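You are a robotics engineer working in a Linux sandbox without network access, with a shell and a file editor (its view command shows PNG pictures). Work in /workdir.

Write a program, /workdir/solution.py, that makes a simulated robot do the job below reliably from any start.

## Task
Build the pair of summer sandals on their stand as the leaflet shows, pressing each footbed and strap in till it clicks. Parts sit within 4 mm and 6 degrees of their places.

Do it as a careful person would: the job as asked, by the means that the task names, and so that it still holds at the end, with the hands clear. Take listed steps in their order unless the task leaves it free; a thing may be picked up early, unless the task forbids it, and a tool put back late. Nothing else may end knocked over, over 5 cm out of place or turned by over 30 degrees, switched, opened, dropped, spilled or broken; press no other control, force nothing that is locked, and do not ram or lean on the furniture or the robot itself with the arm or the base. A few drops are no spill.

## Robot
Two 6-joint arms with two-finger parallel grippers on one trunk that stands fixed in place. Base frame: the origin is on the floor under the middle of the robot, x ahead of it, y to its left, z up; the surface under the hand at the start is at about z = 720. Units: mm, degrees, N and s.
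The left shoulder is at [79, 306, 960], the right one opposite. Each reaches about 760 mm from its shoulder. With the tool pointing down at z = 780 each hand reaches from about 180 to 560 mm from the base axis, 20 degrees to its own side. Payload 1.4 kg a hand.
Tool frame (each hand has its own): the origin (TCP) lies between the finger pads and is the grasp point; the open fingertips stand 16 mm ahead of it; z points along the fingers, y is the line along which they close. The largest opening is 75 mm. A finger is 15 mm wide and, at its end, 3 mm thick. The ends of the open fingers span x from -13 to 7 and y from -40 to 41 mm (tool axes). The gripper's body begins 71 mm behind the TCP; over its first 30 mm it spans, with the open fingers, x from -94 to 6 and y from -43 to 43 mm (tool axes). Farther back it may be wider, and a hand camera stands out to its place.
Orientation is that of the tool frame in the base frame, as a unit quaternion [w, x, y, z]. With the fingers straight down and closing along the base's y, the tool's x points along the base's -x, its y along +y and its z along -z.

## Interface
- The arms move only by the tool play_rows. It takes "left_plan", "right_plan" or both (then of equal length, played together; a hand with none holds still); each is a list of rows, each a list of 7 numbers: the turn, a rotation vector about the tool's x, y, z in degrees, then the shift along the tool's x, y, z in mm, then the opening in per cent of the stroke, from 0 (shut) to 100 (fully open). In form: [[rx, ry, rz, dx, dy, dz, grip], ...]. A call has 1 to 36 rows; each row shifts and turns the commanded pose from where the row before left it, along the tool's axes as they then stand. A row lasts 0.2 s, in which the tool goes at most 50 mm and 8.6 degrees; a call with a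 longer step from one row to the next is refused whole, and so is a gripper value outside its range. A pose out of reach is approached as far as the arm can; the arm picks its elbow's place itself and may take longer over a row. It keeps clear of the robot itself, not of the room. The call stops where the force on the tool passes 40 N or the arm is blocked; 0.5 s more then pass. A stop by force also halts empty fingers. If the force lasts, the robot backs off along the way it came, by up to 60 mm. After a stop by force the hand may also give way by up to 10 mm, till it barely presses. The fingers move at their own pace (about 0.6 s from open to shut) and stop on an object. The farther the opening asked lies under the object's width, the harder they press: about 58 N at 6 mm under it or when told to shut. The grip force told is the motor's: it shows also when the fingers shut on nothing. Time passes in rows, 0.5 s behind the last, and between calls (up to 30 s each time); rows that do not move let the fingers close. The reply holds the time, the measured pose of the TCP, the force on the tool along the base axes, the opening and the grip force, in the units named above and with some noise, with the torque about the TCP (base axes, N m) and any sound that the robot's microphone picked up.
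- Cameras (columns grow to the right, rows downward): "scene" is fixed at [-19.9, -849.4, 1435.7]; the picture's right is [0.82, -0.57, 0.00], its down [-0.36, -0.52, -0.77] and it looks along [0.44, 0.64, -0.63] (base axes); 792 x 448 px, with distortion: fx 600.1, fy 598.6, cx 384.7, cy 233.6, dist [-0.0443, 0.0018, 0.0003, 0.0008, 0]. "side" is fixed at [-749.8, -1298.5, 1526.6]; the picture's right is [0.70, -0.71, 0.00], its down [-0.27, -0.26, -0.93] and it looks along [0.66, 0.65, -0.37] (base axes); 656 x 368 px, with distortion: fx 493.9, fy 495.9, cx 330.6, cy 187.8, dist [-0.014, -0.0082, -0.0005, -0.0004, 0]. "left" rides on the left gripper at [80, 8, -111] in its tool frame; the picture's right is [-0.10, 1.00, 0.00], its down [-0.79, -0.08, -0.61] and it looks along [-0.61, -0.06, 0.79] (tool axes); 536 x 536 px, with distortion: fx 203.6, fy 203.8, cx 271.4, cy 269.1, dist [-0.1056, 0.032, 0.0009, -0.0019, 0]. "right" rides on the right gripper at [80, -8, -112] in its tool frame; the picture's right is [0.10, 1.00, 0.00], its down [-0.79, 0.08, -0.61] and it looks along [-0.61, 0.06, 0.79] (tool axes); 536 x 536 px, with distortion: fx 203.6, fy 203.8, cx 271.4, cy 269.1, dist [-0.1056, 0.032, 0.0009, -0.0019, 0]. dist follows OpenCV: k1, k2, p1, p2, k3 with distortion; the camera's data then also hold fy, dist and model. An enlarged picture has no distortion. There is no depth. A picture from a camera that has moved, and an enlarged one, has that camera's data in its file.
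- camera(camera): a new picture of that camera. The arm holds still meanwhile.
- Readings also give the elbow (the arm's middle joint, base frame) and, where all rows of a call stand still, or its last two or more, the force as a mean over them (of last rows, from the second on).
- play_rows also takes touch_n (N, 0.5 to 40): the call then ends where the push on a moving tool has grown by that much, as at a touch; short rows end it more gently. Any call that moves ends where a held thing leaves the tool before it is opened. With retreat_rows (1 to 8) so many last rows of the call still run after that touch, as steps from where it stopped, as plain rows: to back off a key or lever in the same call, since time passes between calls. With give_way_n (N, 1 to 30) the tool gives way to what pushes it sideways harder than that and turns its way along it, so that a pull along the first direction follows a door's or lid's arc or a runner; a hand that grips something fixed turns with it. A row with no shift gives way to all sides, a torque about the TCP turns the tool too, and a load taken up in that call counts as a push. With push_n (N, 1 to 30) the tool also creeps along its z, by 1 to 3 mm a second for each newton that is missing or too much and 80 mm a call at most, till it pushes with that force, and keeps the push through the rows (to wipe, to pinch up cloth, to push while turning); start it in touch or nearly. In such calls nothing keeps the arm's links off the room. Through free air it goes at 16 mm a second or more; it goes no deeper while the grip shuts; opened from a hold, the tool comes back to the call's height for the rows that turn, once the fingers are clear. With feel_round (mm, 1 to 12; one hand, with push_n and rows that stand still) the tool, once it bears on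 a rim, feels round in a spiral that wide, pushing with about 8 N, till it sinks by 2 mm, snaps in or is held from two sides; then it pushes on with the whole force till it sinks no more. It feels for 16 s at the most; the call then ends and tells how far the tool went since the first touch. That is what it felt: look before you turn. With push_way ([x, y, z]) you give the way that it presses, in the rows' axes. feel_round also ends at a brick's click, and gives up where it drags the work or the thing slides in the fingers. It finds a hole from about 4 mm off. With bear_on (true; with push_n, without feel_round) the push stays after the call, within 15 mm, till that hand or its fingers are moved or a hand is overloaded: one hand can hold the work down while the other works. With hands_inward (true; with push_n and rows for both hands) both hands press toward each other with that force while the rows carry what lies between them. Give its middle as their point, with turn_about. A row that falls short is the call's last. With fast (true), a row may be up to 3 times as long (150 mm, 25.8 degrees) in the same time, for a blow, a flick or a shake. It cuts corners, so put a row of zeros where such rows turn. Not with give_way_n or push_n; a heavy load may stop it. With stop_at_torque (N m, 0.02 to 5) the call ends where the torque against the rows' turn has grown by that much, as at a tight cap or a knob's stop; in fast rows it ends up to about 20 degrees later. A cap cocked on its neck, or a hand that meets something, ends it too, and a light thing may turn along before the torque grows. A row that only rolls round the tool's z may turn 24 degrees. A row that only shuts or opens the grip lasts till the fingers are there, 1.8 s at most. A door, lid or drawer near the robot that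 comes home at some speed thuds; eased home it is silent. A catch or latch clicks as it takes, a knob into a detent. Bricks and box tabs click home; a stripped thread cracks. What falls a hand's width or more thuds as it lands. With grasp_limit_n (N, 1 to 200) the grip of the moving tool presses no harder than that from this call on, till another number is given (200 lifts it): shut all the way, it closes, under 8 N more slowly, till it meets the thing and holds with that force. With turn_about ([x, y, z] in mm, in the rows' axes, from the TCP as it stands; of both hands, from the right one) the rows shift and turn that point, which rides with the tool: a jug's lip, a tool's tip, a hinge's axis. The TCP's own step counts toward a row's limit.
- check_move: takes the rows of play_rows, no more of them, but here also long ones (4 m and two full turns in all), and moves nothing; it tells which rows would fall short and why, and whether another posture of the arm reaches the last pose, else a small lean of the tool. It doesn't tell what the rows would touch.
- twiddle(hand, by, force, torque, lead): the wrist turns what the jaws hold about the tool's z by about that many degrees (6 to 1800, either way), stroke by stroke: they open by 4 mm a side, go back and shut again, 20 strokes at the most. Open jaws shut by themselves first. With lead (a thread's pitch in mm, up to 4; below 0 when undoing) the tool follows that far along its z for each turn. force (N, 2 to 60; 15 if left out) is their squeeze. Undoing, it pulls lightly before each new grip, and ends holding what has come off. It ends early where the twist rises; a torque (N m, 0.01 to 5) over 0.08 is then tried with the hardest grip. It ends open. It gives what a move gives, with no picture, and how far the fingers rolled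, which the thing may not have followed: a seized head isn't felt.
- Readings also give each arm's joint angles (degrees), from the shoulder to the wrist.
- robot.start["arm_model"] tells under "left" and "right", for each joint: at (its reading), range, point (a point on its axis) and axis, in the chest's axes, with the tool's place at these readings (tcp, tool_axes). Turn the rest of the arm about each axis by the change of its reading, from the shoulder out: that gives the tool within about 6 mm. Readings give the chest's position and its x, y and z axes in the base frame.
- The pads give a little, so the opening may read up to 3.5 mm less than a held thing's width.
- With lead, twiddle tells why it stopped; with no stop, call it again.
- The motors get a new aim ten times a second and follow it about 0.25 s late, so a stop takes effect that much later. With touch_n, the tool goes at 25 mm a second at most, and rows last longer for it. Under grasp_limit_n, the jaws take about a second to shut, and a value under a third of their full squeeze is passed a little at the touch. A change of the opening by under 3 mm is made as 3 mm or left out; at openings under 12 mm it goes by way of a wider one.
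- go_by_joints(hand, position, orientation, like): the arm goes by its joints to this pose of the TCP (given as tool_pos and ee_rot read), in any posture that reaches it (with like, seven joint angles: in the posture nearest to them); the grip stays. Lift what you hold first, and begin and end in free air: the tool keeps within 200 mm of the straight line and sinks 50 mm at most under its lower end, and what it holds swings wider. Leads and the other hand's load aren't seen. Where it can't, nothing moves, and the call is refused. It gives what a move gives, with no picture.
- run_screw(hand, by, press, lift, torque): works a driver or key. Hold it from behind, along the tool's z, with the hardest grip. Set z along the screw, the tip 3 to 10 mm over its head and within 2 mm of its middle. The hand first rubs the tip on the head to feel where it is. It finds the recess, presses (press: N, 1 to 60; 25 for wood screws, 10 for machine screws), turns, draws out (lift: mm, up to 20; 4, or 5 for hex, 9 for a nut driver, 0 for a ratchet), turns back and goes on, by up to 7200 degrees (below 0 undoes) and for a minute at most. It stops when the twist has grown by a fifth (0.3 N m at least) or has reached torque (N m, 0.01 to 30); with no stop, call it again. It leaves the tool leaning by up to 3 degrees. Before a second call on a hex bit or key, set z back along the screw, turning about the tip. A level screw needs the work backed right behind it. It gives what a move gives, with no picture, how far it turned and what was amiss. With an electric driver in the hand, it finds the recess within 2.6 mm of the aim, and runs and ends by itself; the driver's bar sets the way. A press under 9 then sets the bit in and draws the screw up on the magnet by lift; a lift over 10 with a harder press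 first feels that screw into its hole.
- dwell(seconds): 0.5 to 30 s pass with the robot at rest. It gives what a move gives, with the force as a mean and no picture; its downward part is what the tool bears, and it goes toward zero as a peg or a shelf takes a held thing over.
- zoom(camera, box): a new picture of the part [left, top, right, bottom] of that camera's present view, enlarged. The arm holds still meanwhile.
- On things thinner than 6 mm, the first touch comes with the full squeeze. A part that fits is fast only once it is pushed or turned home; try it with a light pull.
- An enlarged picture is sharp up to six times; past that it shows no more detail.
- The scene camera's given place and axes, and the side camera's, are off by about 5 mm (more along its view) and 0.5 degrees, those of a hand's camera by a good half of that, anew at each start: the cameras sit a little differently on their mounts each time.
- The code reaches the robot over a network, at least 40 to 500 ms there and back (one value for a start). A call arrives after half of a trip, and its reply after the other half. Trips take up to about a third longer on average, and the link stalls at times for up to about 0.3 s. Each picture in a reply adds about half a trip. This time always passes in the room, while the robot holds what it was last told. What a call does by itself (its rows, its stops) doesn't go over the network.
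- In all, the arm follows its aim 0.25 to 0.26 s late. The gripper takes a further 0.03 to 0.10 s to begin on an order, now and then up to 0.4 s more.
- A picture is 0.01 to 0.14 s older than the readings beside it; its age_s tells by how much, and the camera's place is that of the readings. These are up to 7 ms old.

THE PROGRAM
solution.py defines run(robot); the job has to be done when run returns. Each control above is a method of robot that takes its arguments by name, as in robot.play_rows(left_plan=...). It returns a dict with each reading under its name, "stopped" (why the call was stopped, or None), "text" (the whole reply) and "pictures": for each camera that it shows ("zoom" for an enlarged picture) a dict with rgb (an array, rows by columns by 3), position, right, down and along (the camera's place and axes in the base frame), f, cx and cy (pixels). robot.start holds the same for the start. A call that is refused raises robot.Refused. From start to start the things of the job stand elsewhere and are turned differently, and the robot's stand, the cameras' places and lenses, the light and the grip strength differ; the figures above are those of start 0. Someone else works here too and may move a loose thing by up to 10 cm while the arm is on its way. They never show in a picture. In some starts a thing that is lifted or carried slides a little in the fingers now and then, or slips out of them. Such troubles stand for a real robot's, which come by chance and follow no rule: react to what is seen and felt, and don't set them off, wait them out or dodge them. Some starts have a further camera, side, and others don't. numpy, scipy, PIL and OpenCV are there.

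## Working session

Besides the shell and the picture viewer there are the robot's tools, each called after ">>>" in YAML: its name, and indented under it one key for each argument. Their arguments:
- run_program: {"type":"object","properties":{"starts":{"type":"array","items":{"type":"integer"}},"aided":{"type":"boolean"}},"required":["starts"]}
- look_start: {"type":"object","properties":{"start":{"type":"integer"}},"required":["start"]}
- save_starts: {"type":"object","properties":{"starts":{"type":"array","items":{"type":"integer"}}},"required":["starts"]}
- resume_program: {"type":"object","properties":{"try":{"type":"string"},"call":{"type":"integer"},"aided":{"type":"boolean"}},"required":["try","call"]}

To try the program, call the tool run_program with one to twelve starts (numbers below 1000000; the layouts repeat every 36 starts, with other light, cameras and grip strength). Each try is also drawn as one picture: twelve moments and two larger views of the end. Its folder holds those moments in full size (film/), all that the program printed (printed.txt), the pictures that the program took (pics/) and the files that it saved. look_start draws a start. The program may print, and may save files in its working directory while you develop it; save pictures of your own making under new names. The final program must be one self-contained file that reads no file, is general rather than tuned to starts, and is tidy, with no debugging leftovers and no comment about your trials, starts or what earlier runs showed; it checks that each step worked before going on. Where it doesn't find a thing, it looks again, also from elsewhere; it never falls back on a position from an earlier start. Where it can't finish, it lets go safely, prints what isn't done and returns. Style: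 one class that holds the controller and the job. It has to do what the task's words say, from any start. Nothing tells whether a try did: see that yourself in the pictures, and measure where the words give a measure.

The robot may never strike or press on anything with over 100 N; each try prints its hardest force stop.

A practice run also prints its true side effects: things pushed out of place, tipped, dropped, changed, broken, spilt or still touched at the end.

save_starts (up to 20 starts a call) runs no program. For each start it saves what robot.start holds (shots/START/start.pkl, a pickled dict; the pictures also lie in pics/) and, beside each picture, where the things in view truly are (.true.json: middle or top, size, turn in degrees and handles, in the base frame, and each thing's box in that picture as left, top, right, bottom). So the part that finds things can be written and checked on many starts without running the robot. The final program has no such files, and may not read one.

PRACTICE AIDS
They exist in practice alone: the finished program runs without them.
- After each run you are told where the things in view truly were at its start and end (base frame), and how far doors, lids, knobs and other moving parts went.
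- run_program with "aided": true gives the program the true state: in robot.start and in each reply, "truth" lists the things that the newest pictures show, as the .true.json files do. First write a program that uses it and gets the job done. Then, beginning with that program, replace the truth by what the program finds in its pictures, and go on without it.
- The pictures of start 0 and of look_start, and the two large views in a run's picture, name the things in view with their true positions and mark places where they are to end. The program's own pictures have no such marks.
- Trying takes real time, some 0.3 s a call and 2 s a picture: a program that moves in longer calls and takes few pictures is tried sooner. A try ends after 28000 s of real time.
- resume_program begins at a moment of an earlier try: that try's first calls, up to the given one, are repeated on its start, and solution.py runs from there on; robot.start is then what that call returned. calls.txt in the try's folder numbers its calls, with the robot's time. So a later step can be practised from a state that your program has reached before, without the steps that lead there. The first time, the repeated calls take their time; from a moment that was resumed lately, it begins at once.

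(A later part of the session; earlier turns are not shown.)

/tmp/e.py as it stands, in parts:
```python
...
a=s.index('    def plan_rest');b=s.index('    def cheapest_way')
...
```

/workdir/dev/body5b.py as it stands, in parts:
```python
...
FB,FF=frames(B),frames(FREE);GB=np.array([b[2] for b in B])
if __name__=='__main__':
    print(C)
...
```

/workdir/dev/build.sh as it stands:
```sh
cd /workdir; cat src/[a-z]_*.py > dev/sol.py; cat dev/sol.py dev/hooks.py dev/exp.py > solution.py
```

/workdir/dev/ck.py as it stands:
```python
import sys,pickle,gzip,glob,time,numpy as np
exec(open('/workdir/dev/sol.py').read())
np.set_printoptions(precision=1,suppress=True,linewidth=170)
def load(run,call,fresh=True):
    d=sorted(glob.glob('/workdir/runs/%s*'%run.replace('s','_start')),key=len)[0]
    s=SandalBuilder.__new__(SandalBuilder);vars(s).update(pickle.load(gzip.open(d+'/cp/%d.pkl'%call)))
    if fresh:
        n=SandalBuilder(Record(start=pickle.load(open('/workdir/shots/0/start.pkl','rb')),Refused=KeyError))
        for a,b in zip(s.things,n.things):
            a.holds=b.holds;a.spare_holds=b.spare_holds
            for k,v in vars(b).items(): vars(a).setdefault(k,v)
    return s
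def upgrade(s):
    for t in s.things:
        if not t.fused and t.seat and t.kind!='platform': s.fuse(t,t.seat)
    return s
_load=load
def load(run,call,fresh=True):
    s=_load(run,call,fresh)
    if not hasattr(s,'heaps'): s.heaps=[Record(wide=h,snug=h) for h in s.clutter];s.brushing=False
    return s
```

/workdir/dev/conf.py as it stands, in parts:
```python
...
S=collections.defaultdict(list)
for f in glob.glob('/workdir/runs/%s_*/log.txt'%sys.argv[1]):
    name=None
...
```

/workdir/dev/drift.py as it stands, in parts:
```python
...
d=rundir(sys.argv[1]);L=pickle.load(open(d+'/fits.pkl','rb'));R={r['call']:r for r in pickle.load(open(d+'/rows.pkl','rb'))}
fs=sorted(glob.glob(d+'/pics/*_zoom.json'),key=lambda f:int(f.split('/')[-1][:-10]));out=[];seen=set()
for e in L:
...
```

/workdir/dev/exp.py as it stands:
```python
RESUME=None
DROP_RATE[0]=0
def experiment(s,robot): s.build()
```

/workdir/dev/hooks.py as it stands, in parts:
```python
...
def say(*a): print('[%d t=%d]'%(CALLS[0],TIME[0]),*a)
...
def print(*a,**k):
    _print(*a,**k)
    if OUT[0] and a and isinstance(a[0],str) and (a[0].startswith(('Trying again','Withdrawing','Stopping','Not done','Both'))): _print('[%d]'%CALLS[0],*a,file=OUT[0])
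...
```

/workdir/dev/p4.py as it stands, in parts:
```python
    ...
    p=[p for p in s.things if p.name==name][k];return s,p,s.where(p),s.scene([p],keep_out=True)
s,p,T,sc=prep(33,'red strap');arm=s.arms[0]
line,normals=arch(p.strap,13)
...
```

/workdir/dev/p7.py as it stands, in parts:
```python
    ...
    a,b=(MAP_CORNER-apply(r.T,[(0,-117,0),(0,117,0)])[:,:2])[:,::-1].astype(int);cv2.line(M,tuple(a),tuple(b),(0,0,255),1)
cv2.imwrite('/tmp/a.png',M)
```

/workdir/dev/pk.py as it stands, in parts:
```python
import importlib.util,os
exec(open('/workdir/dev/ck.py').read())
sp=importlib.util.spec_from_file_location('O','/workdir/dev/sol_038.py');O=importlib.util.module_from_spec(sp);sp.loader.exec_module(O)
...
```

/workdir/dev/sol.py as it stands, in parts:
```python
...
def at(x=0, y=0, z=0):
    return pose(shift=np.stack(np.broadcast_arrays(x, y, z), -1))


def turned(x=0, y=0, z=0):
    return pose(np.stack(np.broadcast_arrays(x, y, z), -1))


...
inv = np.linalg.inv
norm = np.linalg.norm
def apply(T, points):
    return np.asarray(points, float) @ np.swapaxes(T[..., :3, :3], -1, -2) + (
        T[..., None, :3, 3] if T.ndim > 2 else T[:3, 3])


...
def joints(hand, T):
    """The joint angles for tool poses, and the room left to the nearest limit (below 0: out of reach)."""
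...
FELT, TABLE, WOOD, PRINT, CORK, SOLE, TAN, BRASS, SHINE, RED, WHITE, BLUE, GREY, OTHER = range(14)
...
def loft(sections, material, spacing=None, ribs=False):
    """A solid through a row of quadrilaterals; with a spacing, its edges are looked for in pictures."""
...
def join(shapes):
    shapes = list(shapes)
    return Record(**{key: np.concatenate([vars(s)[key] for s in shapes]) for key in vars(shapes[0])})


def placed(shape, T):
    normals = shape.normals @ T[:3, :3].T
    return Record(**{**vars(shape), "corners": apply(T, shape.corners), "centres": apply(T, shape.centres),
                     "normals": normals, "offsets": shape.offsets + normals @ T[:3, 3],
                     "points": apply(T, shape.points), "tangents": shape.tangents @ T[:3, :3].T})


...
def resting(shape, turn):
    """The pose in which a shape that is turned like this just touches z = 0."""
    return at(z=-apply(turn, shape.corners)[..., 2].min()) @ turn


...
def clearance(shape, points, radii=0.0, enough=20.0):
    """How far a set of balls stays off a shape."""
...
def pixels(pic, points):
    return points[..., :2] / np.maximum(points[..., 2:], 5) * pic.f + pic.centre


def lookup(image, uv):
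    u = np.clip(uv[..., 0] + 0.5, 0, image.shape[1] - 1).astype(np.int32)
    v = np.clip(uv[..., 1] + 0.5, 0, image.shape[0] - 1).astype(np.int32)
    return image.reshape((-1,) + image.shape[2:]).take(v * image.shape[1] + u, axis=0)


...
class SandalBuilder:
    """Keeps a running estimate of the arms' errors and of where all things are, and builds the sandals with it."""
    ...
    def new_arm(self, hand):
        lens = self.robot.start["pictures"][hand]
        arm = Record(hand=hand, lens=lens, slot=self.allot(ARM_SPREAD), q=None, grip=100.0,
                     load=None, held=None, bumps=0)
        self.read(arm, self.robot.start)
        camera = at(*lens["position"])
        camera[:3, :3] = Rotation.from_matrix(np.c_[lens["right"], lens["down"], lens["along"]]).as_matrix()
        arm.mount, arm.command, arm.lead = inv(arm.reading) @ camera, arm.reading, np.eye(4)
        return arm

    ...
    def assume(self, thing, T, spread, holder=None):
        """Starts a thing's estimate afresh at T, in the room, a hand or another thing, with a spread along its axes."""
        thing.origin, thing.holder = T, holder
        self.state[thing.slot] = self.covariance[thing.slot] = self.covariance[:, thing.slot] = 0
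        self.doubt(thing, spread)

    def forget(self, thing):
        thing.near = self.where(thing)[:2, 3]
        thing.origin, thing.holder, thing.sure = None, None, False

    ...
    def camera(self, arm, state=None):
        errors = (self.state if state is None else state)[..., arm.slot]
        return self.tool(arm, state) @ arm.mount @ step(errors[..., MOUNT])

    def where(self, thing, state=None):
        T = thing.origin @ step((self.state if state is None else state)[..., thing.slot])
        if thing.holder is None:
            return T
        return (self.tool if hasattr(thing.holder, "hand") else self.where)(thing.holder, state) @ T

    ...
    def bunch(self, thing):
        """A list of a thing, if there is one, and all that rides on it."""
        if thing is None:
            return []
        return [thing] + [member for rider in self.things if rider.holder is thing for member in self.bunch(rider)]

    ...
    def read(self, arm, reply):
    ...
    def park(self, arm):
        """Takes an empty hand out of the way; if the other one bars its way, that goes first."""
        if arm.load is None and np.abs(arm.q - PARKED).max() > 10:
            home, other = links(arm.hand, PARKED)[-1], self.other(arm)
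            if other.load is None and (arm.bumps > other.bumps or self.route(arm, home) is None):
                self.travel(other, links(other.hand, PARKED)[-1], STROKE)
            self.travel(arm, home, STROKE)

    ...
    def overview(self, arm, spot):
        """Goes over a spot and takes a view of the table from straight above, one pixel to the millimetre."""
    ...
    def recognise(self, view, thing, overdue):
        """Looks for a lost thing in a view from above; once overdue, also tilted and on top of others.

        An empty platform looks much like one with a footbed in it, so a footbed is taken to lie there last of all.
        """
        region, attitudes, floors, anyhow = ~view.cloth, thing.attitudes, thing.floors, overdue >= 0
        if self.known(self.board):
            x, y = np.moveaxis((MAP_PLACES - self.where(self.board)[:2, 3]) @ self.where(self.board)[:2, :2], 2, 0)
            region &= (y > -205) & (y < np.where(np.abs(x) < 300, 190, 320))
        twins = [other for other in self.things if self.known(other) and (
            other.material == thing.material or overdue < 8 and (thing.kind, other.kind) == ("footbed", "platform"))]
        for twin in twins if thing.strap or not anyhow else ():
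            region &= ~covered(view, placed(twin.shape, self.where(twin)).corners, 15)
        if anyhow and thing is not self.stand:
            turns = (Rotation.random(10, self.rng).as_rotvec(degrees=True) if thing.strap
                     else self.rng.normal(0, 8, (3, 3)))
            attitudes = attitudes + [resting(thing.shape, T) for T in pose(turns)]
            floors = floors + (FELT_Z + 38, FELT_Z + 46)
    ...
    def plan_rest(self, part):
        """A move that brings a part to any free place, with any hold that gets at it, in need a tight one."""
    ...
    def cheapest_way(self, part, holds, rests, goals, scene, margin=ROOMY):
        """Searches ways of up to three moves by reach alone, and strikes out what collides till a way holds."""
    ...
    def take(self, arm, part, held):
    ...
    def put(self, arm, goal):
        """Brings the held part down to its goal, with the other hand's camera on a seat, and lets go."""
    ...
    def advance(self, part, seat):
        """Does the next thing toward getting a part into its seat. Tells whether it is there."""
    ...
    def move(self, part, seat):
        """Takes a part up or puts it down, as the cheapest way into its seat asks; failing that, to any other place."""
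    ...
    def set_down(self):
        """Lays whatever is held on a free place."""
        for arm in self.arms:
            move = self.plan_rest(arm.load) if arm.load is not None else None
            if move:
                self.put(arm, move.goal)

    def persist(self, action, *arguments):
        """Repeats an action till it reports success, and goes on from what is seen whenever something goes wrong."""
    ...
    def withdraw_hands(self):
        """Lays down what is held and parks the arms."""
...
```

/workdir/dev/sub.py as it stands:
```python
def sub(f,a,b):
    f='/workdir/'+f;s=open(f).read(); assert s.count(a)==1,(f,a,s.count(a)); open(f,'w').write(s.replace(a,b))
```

```bash
cd /workdir; grep -n "CHECKPOINT\|TAKE" runs/041_start63393/log.txt | grep -B1 "red strap" | cut -c1-120; cat > dev/far.py <<'EOF'
exec(open('/workdir/dev/ck.py').read())
import os
def cp_before(run,name):
    d=sorted(glob.glob('/workdir/runs/%s*'%run.replace('s','_start')),key=len)[0]
    return [int(l[1:].split()[0]) for l in open(d+'/log.txt') if 'TAKE' in l and name in l][-1]
def wedge(a,b,foot): return loft([[(x,y+lean,z) for x,y in((a,foot),(b,foot),(b,400),(a,400))] for z,lean in((-9,0),(270,140))],OTHER)
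_scene=SandalBuilder.scene;LEAF=[None]
def scene(s,without=(),arms=(),keep_out=False,cloth=True):
    if not keep_out or LEAF[0] is None: return _scene(s,without,arms,keep_out,cloth)
    return join([_scene(s,without,arms,False,cloth),placed(LEAF[0],s.where(s.board))])
SandalBuilder.scene=scene
rng=np.random.default_rng(0)
if __name__=='__main__':
  for run in sys.argv[1:]:
    s=load(run,cp_before(run,'red strap'));part,seat=s.task;B=s.where(s.board);res=[]
    cases=[(None,yaw) for yaw in(-118,62)] if '63393' in run else []
    for k in range(16): cases.append((0,0))
    for c,yaw in cases:
        while True:
            mid,foot=rng.uniform(-80,85),rng.uniform(187,217)
            if c is None: mid,foot=50,200
            T=(at(708,176,729)@turned(z=yaw) if c is None else B@at(rng.uniform(-400,400),rng.uniform(140,240),-4)@turned(z=rng.uniform(0,360)))@part.attitudes[0]
            m=apply(T,part.shape.points);T=at(*(T[:2,3]-(m.min(0)+m.max(0))[:2]/2))@T
            P=apply(inv(B)@T,part.shape.points)
            if c is None or clearance(wedge(mid-210,mid+210,foot),P)>0 and clearance(_scene(s,[part]),apply(T,part.shape.points)+(0,0,5))>0 and P[:,1].max()>175: break
        s.assume(part,T,np.ones(6));out=[]
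        for L in (None,wedge(mid-215,mid+215,foot-4)):
            LEAF[0]=L;out.append(int(bool(out and out[0] or s.plan_rest(part))))
        res.append(out)
        if c is None: print(yaw,out,flush=True)
    print(run,B[:2,3],np.sum(res,0),len(res),flush=True)
EOF
timeout 560 python3 dev/far.py 041s63393 038s17
```

```text
452:[352 t=620] CHECKPOINT
453:[352 t=620] TAKE right red strap at [ 654.3 -545.9  736.2] w 2.6 toolz [ 6. -2. -7.] cost 4.4 q [-29.  77.  44.  19.
--
535:[416 t=731] CHECKPOINT
536:[416 t=731] TAKE left red strap at [549.7 326.1 745.1] w 2.6 toolz [ 7.  6. -4.] cost 6.6 q [ 15.  61. 101. -36. 138
-118 [1, 1]
62 [1, 1]
041s63393 [520.7 -94. ] [16 18] 18
038s17 [ 387.2 -103.5] [16 16] 16
```

```bash
cd /workdir; cat > dev/re63.py <<'EOF'
exec(open('/workdir/dev/ck.py').read())
import json,os
D='/workdir/runs/040_start63393/'
L=[l.split() for l in open(D+'calls.txt')];Z=[(int(l[0]),float(l[1])) for l in L if l[3]=='zoom']
F=sorted(glob.glob(D+'pics/*_zoom.json'),key=lambda f:int(os.path.basename(f).split('_')[0]));assert len(F)==len(Z),(len(F),len(Z))
J=[json.load(open(f)) for f in F]
s=load('041s63393',416);part,seat=s.task;s.forget(part)
def tile(i): return {**J[i],'rgb':cv2.imread(F[i][:-4]+'png')[...,::-1].copy()}
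def views(t0):
    i=0
    while i<len(Z)-5:
        if Z[i][1]>t0 and Z[i+5][0]==Z[i][0]+5 and all(norm(np.subtract(J[i+k]['position'],J[i]['position']))<1 for k in range(6)):
            C=at(*J[i]['position']);C[:3,:3]=Rotation.from_matrix(np.c_[J[i]['right'],J[i]['down'],J[i]['along']]).as_matrix()
            arm=s.arms[0 if C[1,3]>-0 else 1];arm.q=joints(arm.hand,C@inv(arm.mount))[0];arm.opening=75
            it=iter(range(i,i+6));s.enlarged=lambda a,b:tile(next(it));s.travel=lambda *a:None;s.route=lambda *a:1
            s.viewpoints=lambda *a:[(at(z=2000),0)]
            keep={};_p=picture
            globals()['picture']=lambda d:(keep.update(d),_p(d))[1]
            v=s.overview(arm,(0,0));globals()['picture']=_p;v.rgb=keep['rgb'];v.call=Z[i]
            yield v;i+=6
        else: i+=1
if __name__=='__main__':
    ims=[]
    for n,v in enumerate(views(800)):
        if n>=int(sys.argv[1]): break
        seen=lookup(v.seen,pixels(v,apply(inv(v.camera),[(708,176,735)])))[0]
        f=seen and s.recognise(v,part,n-1)
        print(n,v.call,v.camera[:3,3],'seen' if seen else '', s.where(part)[:3,3] if f else '',flush=True)
        if f: s.forget(part)
        if seen: ims.append(v.rgb[:300,300:800,::-1])
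    ims=(ims+[0*ims[0]]*6)[:6];cv2.imwrite('/tmp/a.png',cv2.resize(np.vstack([np.hstack(ims[:3]),np.hstack(ims[3:])]),None,fx=.8,fy=.8,interpolation=cv2.INTER_AREA))
EOF
timeout 560 python3 dev/re63.py 16
```

```text
0 (465, 889.8) [ 334.2  110.1 1103.5] seen [481.4 427.5 742.2]
1 (476, 907.9) [ 358.9  121.9 1076.7] seen [428.4 341.2 778.8]
2 (487, 931.7) [ 346.3  141.9 1103.8] seen [458.5 356.3 777.7]
3 (498, 951.5) [ 370.8  232.2 1064.6] seen [466.1 375.5 752.9]
4 (511, 974.2) [ 256.7  174.5 1080.6]  
5 (531, 1007.8) [ 361.8  275.9 1079.9] seen [461.  381.7 769.1]
6 (544, 1032.1) [ 179.9   82.8 1098.6] seen [451.7 372.1 739.1]
7 (551, 1042.2) [ 322.4  210.5 1092.1] seen [483.2 371.5 771.1]
8 (562, 1060.5) [ 227.9  303.6 1091.3]  
9 (573, 1080.7) [ 246.5  149.8 1114.6]  
10 (580, 1090.3) [ 355.   237.7 1082.3] seen [445.5 356.7 814.2]
11 (591, 1112.5) [ 168.6  218.3 1090.6] seen [459.8 379.7 740.6]
12 (602, 1134.2) [ 347.5  150.9 1090.9] seen [519.4 377.1 766.7]
13 (615, 1160.9) [ 236.7  230.5 1096.3]  
14 (622, 1170.1) [ 347.5  280.9 1070.2] seen 
15 (629, 1180.7) [ 206.4  461.1 1083.9]  
```

View /tmp/a.png

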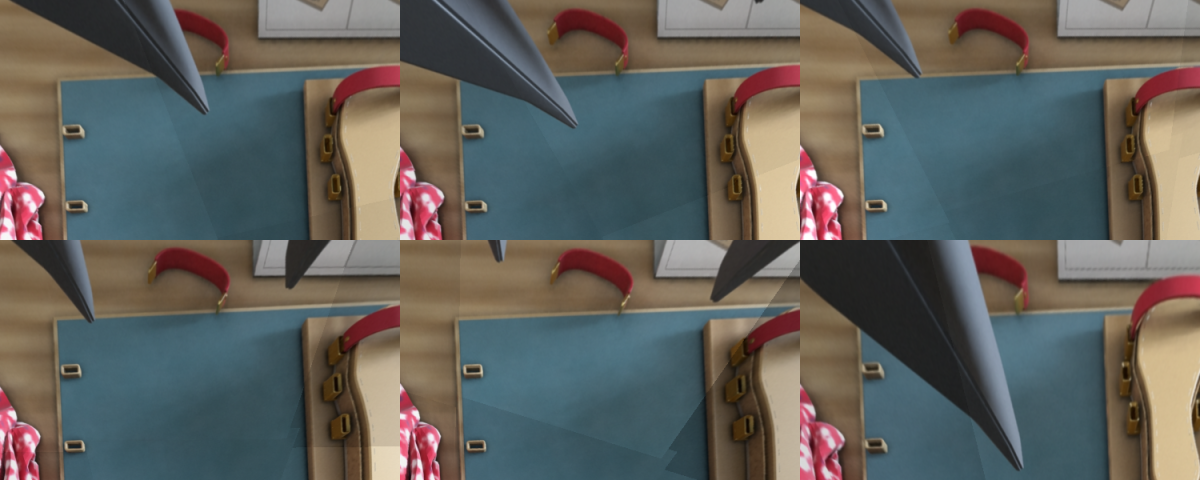

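```bash
cd /workdir; cat > /tmp/t5.py <<'EOF'
import sys; sys.path.insert(0,'/workdir/dev')
from sub import sub
B,C,D,E,F,G=('src/'+n+'.py' for n in ('b_shapes','c_vision','d_control','e_seeing','f_plan','g_job'))
sub(E,'''            region &= (y > -205) & (y < np.where(np.abs(x) < 300, 190, 320))
''','''            region &= (y > -205) & (y < np.where(np.abs(x) < 300, 280 if anyhow else 190, 320))
''')
sub(E,'''once overdue, also tilted and on top of others.''','''once overdue, also tilted, on others and by the leaflet.''')
EOF
python3 /tmp/t5.py; sh dev/build.sh; grep -n '.\{121,\}' src/*.py; timeout 560 python3 dev/re63.py 13
```

```text
0 (465, 889.8) [ 334.2  110.1 1103.5] seen [481.4 427.5 742.2]
1 (476, 907.9) [ 358.9  121.9 1076.7] seen [693.7 181.6 739.3]
2 (487, 931.7) [ 346.3  141.9 1103.8] seen [701.5 182.2 732.1]
3 (498, 951.5) [ 370.8  232.2 1064.6] seen [693.1 186.1 740.2]
4 (511, 974.2) [ 256.7  174.5 1080.6]  
5 (531, 1007.8) [ 361.8  275.9 1079.9] seen [695.5 181.9 739. ]
6 (544, 1032.1) [ 179.9   82.8 1098.6] seen [415.8 328.  802.7]
7 (551, 1042.2) [ 322.4  210.5 1092.1] seen [701.3 185.4 733.9]
8 (562, 1060.5) [ 227.9  303.6 1091.3]  
9 (573, 1080.7) [ 246.5  149.8 1114.6]  
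10 (580, 1090.3) [ 355.   237.7 1082.3] seen 
11 (591, 1112.5) [ 168.6  218.3 1090.6] seen [704.3 183.8 731.6]
12 (602, 1134.2) [ 347.5  150.9 1090.9] seen [704.5 181.9 729.4]
```

```bash
cd /workdir; cat > dev/exp.py <<'EOF'
RESUME='/workdir/runs/041_start63393/cp/416.pkl'
def experiment(s,robot):
    part,seat=s.task
    s.advance(part,seat)
    goals=[]
    for yaw,flip in product(range(0,360,15),(0,180)):
        T=at(712,185,721)@turned(z=yaw)@resting(part.shape,turned(x=90)@turned(z=flip));m=apply(T,part.shape.points)
        T=at(*(T[:2,3]-(m.min(0)+m.max(0))[:2]/2))@T
        goals.append(Record(T=at(z=6)@T,rise=10,cost=0,seat=None))
    sc=s.scene(s.bunch(part));move=s.cheapest_way(part,part.holds,[],goals,sc)
    if move is None:
        s.set_down();m=s.cheapest_way(part,part.holds,[],goals,sc);s.take(m.arm,part,m.held);move=s.cheapest_way(part,part.holds,[],goals,sc)
    s.put(move.arm,move.goal);s.park(move.arm)
    s.forget(part);part.near=np.array([590.,150]);say('TEST FORGOTTEN')
    s.persist(s.advance,part,seat);s.withdraw_hands()
EOF
sh dev/build.sh
```

```text
(no output)
```

>>> resume_program:
  try: "041_start63393"
  call: 416
  aided: true

```text
start 63393: the program ran to its end; ended at 998 s after 147 calls; force stops 0; side effects: none; picture: runs/042_start63393/film.png
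truly, at the start (base frame, mm): sandal stand middle [526.0, -94.0, 740.0], turned -88.0 degrees; left cork platform middle [549.0, 117.0, 741.0], turned -88.0 degrees; right cork platform middle [563.0, -304.0, 741.0], turned -88.0 degrees; left footbed middle [567.0, -430.0, 735.0], turned -88.0 degrees; red toe strap middle [647.0, -553.0, 735.0], turned -23.0 degrees; white middle strap middle [344.0, 292.0, 736.0], turned 156.0 degrees; blue instep strap middle [395.0, -354.0, 773.0], turned -88.0 degrees; right footbed middle [545.0, 244.0, 735.0], turned -88.0 degrees; red toe strap middle [552.0, 325.0, 755.0], turned 2.0 degrees; white middle strap middle [415.0, -539.0, 738.0], turned -27.0 degrees; blue instep strap middle [378.0, 156.0, 773.0], turned -88.0 degrees; floral shorts middle [459.0, 469.0, 754.0], its own corners (two of the hem, then the upper outer ends) [[449.0, 423.0, 721.0], [578.0, 432.0, 721.0], [578.0, 536.0, 725.0], [429.0, 562.0, 722.0]], the middle of its top edge [535.0, 489.0, 721.0], 18% lying open
truly, at the end (base frame, mm): sandal stand middle [526.0, -94.0, 740.0], turned -88.0 degrees; left cork platform middle [525.0, -31.0, 755.0], turned -89.0 degrees; right cork platform middle [529.0, -156.0, 755.0], turned -88.0 degrees; left footbed middle [525.0, -31.0, 769.0], turned -88.0 degrees; red toe strap middle [606.0, -33.0, 775.0], turned 92.0 degrees; white middle strap middle [344.0, 292.0, 736.0], turned 156.0 degrees; blue instep strap middle [395.0, -354.0, 773.0], turned -88.0 degrees; right footbed middle [529.0, -156.0, 769.0], turned -88.0 degrees; red toe strap middle [610.0, -149.0, 775.0], turned -87.0 degrees; white middle strap middle [415.0, -539.0, 738.0], turned -27.0 degrees; blue instep strap middle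 [378.0, 156.0, 773.0], turned -88.0 degrees; floral shorts middle [459.0, 469.0, 754.0], its own corners (two of the hem, then the upper outer ends) [[449.0, 423.0, 721.0], [578.0, 432.0, 721.0], [578.0, 536.0, 725.0], [429.0, 562.0, 722.0]], the middle of its top edge [535.0, 489.0, 721.0], 18% lying open
```

```bash
cd /workdir; python3 dev/lg.py 042s63393 | grep -v CHECK | cut -c1-170 | head -24
```

```text
[416 t=0] TAKE left red strap at [549.7 326.1 745.1] w 2.6 toolz [7. 6. -4.] cost 6.6 q [15. 61. 101. -36. 138. -77.] l:rs.90/135!4 s0.5(2) l:rs.95/92!3
[429 t=764] PUT left red strap REST [710.8 183.7 737. ] opening 4.8 toolz [8. 0. -6.] cost 0 q [8. 74. 53. 0. 97. 6.] l:rs.92/64 s0.9(3) s4.5(4) s4.7(2) l:rs.88/158!8
[449 t=800] TEST FORGOTTEN
[449 t=800] LOCATE red strap
[449 t=800] OVERVIEW left [530. 150.]
FOUND red strap [544.6 404.8 743.2] off truth [-166.5 216.1 15.9]
[456 t=808] CONFIRM red strap l:rs.36/85!13 l:rs.31/113!13 l:rs.24/117!14 l:rs.27/111!16 sure False
[460 t=819] OVERVIEW left [530. 150.]
FOUND red strap [712.6 183.5 736.6] off truth [-4.8 2.3 0.3]
[467 t=825] CONFIRM red strap l:rs.88/135!5 l:rs.86/153 l:BO.88/20 sure True
[472 t=840] TAKE left red strap at [716.1 185.3 734.4] w 2.6 toolz [5. -5. -7.] cost 8.5 q [6. 74. 50. 15. 60. -20.] l:rs.83/162!3 s1.1(3) s0.7(2) s1.5(1) l:rs.86/53!3
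[485 t=862] PUT left red strap REST [526.2 230.5 738.5] opening 2.8 toolz [5. -6. -6.] cost 0.0 q [3. 40. 124. -27. 56. -28.] l:rs.87/53 s0.8(2) l:rs.81/138!7
[497 t=884] TAKE left red strap at [528. 229.8 739.6] w 2.6 toolz [3. 3. -9.] cost 3.2 q [10. 47. 93. 27. 110. 60.] l:rs.85/164 s2.0(3) s1.1(2) s1.5(1) l:rs.84/126
[510 t=904] PUT left red strap right opening 2.8 toolz [9. -4. -1.] cost 5.2 q [48. 84. 53. -40. 114. -82.] l:rs.80/111 l:ST.00/0 r:ST.92/51 r:rs.80/112!3 l:rp.75/102 r:r
[544 t=950] PRESS red strap [0. 0. 34.8] r:ST.94/21 r:rs.90/120 s1.5(1) [554] HEARD snap [[-0.2, 0.7, 11.7]] r:ST.76/30 r:rp.65/175 r:rp.65/165 plat [1.2 1.4] clicked Tru
[559 t=984] BACK OFF
calls 563 cpu 39 MB 407
left [0.4 0.7 -0.4 0.2 2. -0.2 -0.2 -1.1 0.4 -1. -1.4 10.2 -0.1 -0.2 -0.3 2. -2.1 1.7 0. 0.1 0.3 1. -0. 0. 0. 0. 0. -0. ]
right [1.2 0.4 0.3 -1.5 1.8 -2.6 -0.3 -0.9 0.1 -3.4 -2.3 5.8 -0. 0.1 -0.2 -4.2 -1.9 -1.7 0. 0. 0.3 0.8 0. 0. 0. -0. -0. 0. ]
```

```bash
cd /workdir; printf 'RESUME=None\nDROP_RATE[0]=0\ndef experiment(s,robot): s.build()\n' > dev/exp.py; sh dev/build.sh; python3 dev/unused.py; cp dev/sol.py solution.py; cp dev/sol.py dev/pure_043.py; diff dev/pure_040.py solution.py; md5sum solution.py; python3 - <<'EOF'
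import random
r=random.SystemRandom(); s=[r.randrange(100,1000000) for _ in range(10)]
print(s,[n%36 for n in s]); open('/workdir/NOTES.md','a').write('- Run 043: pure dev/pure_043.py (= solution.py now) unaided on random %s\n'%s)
EOF
```

```text
1287c1287
<         """Looks for a lost thing in a view from above; once overdue, also tilted and on top of others.
---
>         """Looks for a lost thing in a view from above; once overdue, also tilted, on others and by the leaflet.
1294c1294
<             region &= (y > -205) & (y < np.where(np.abs(x) < 300, 190, 320))
---
>             region &= (y > -205) & (y < np.where(np.abs(x) < 300, 280 if anyhow else 190, 320))
eaf02786bdf117422f296c7549d0c2ce  solution.py
[975535, 881873, 276606, 211303, 414608, 391931, 369015, 274092, 411329, 269370] [7, 17, 18, 19, 32, 35, 15, 24, 29, 18]
```

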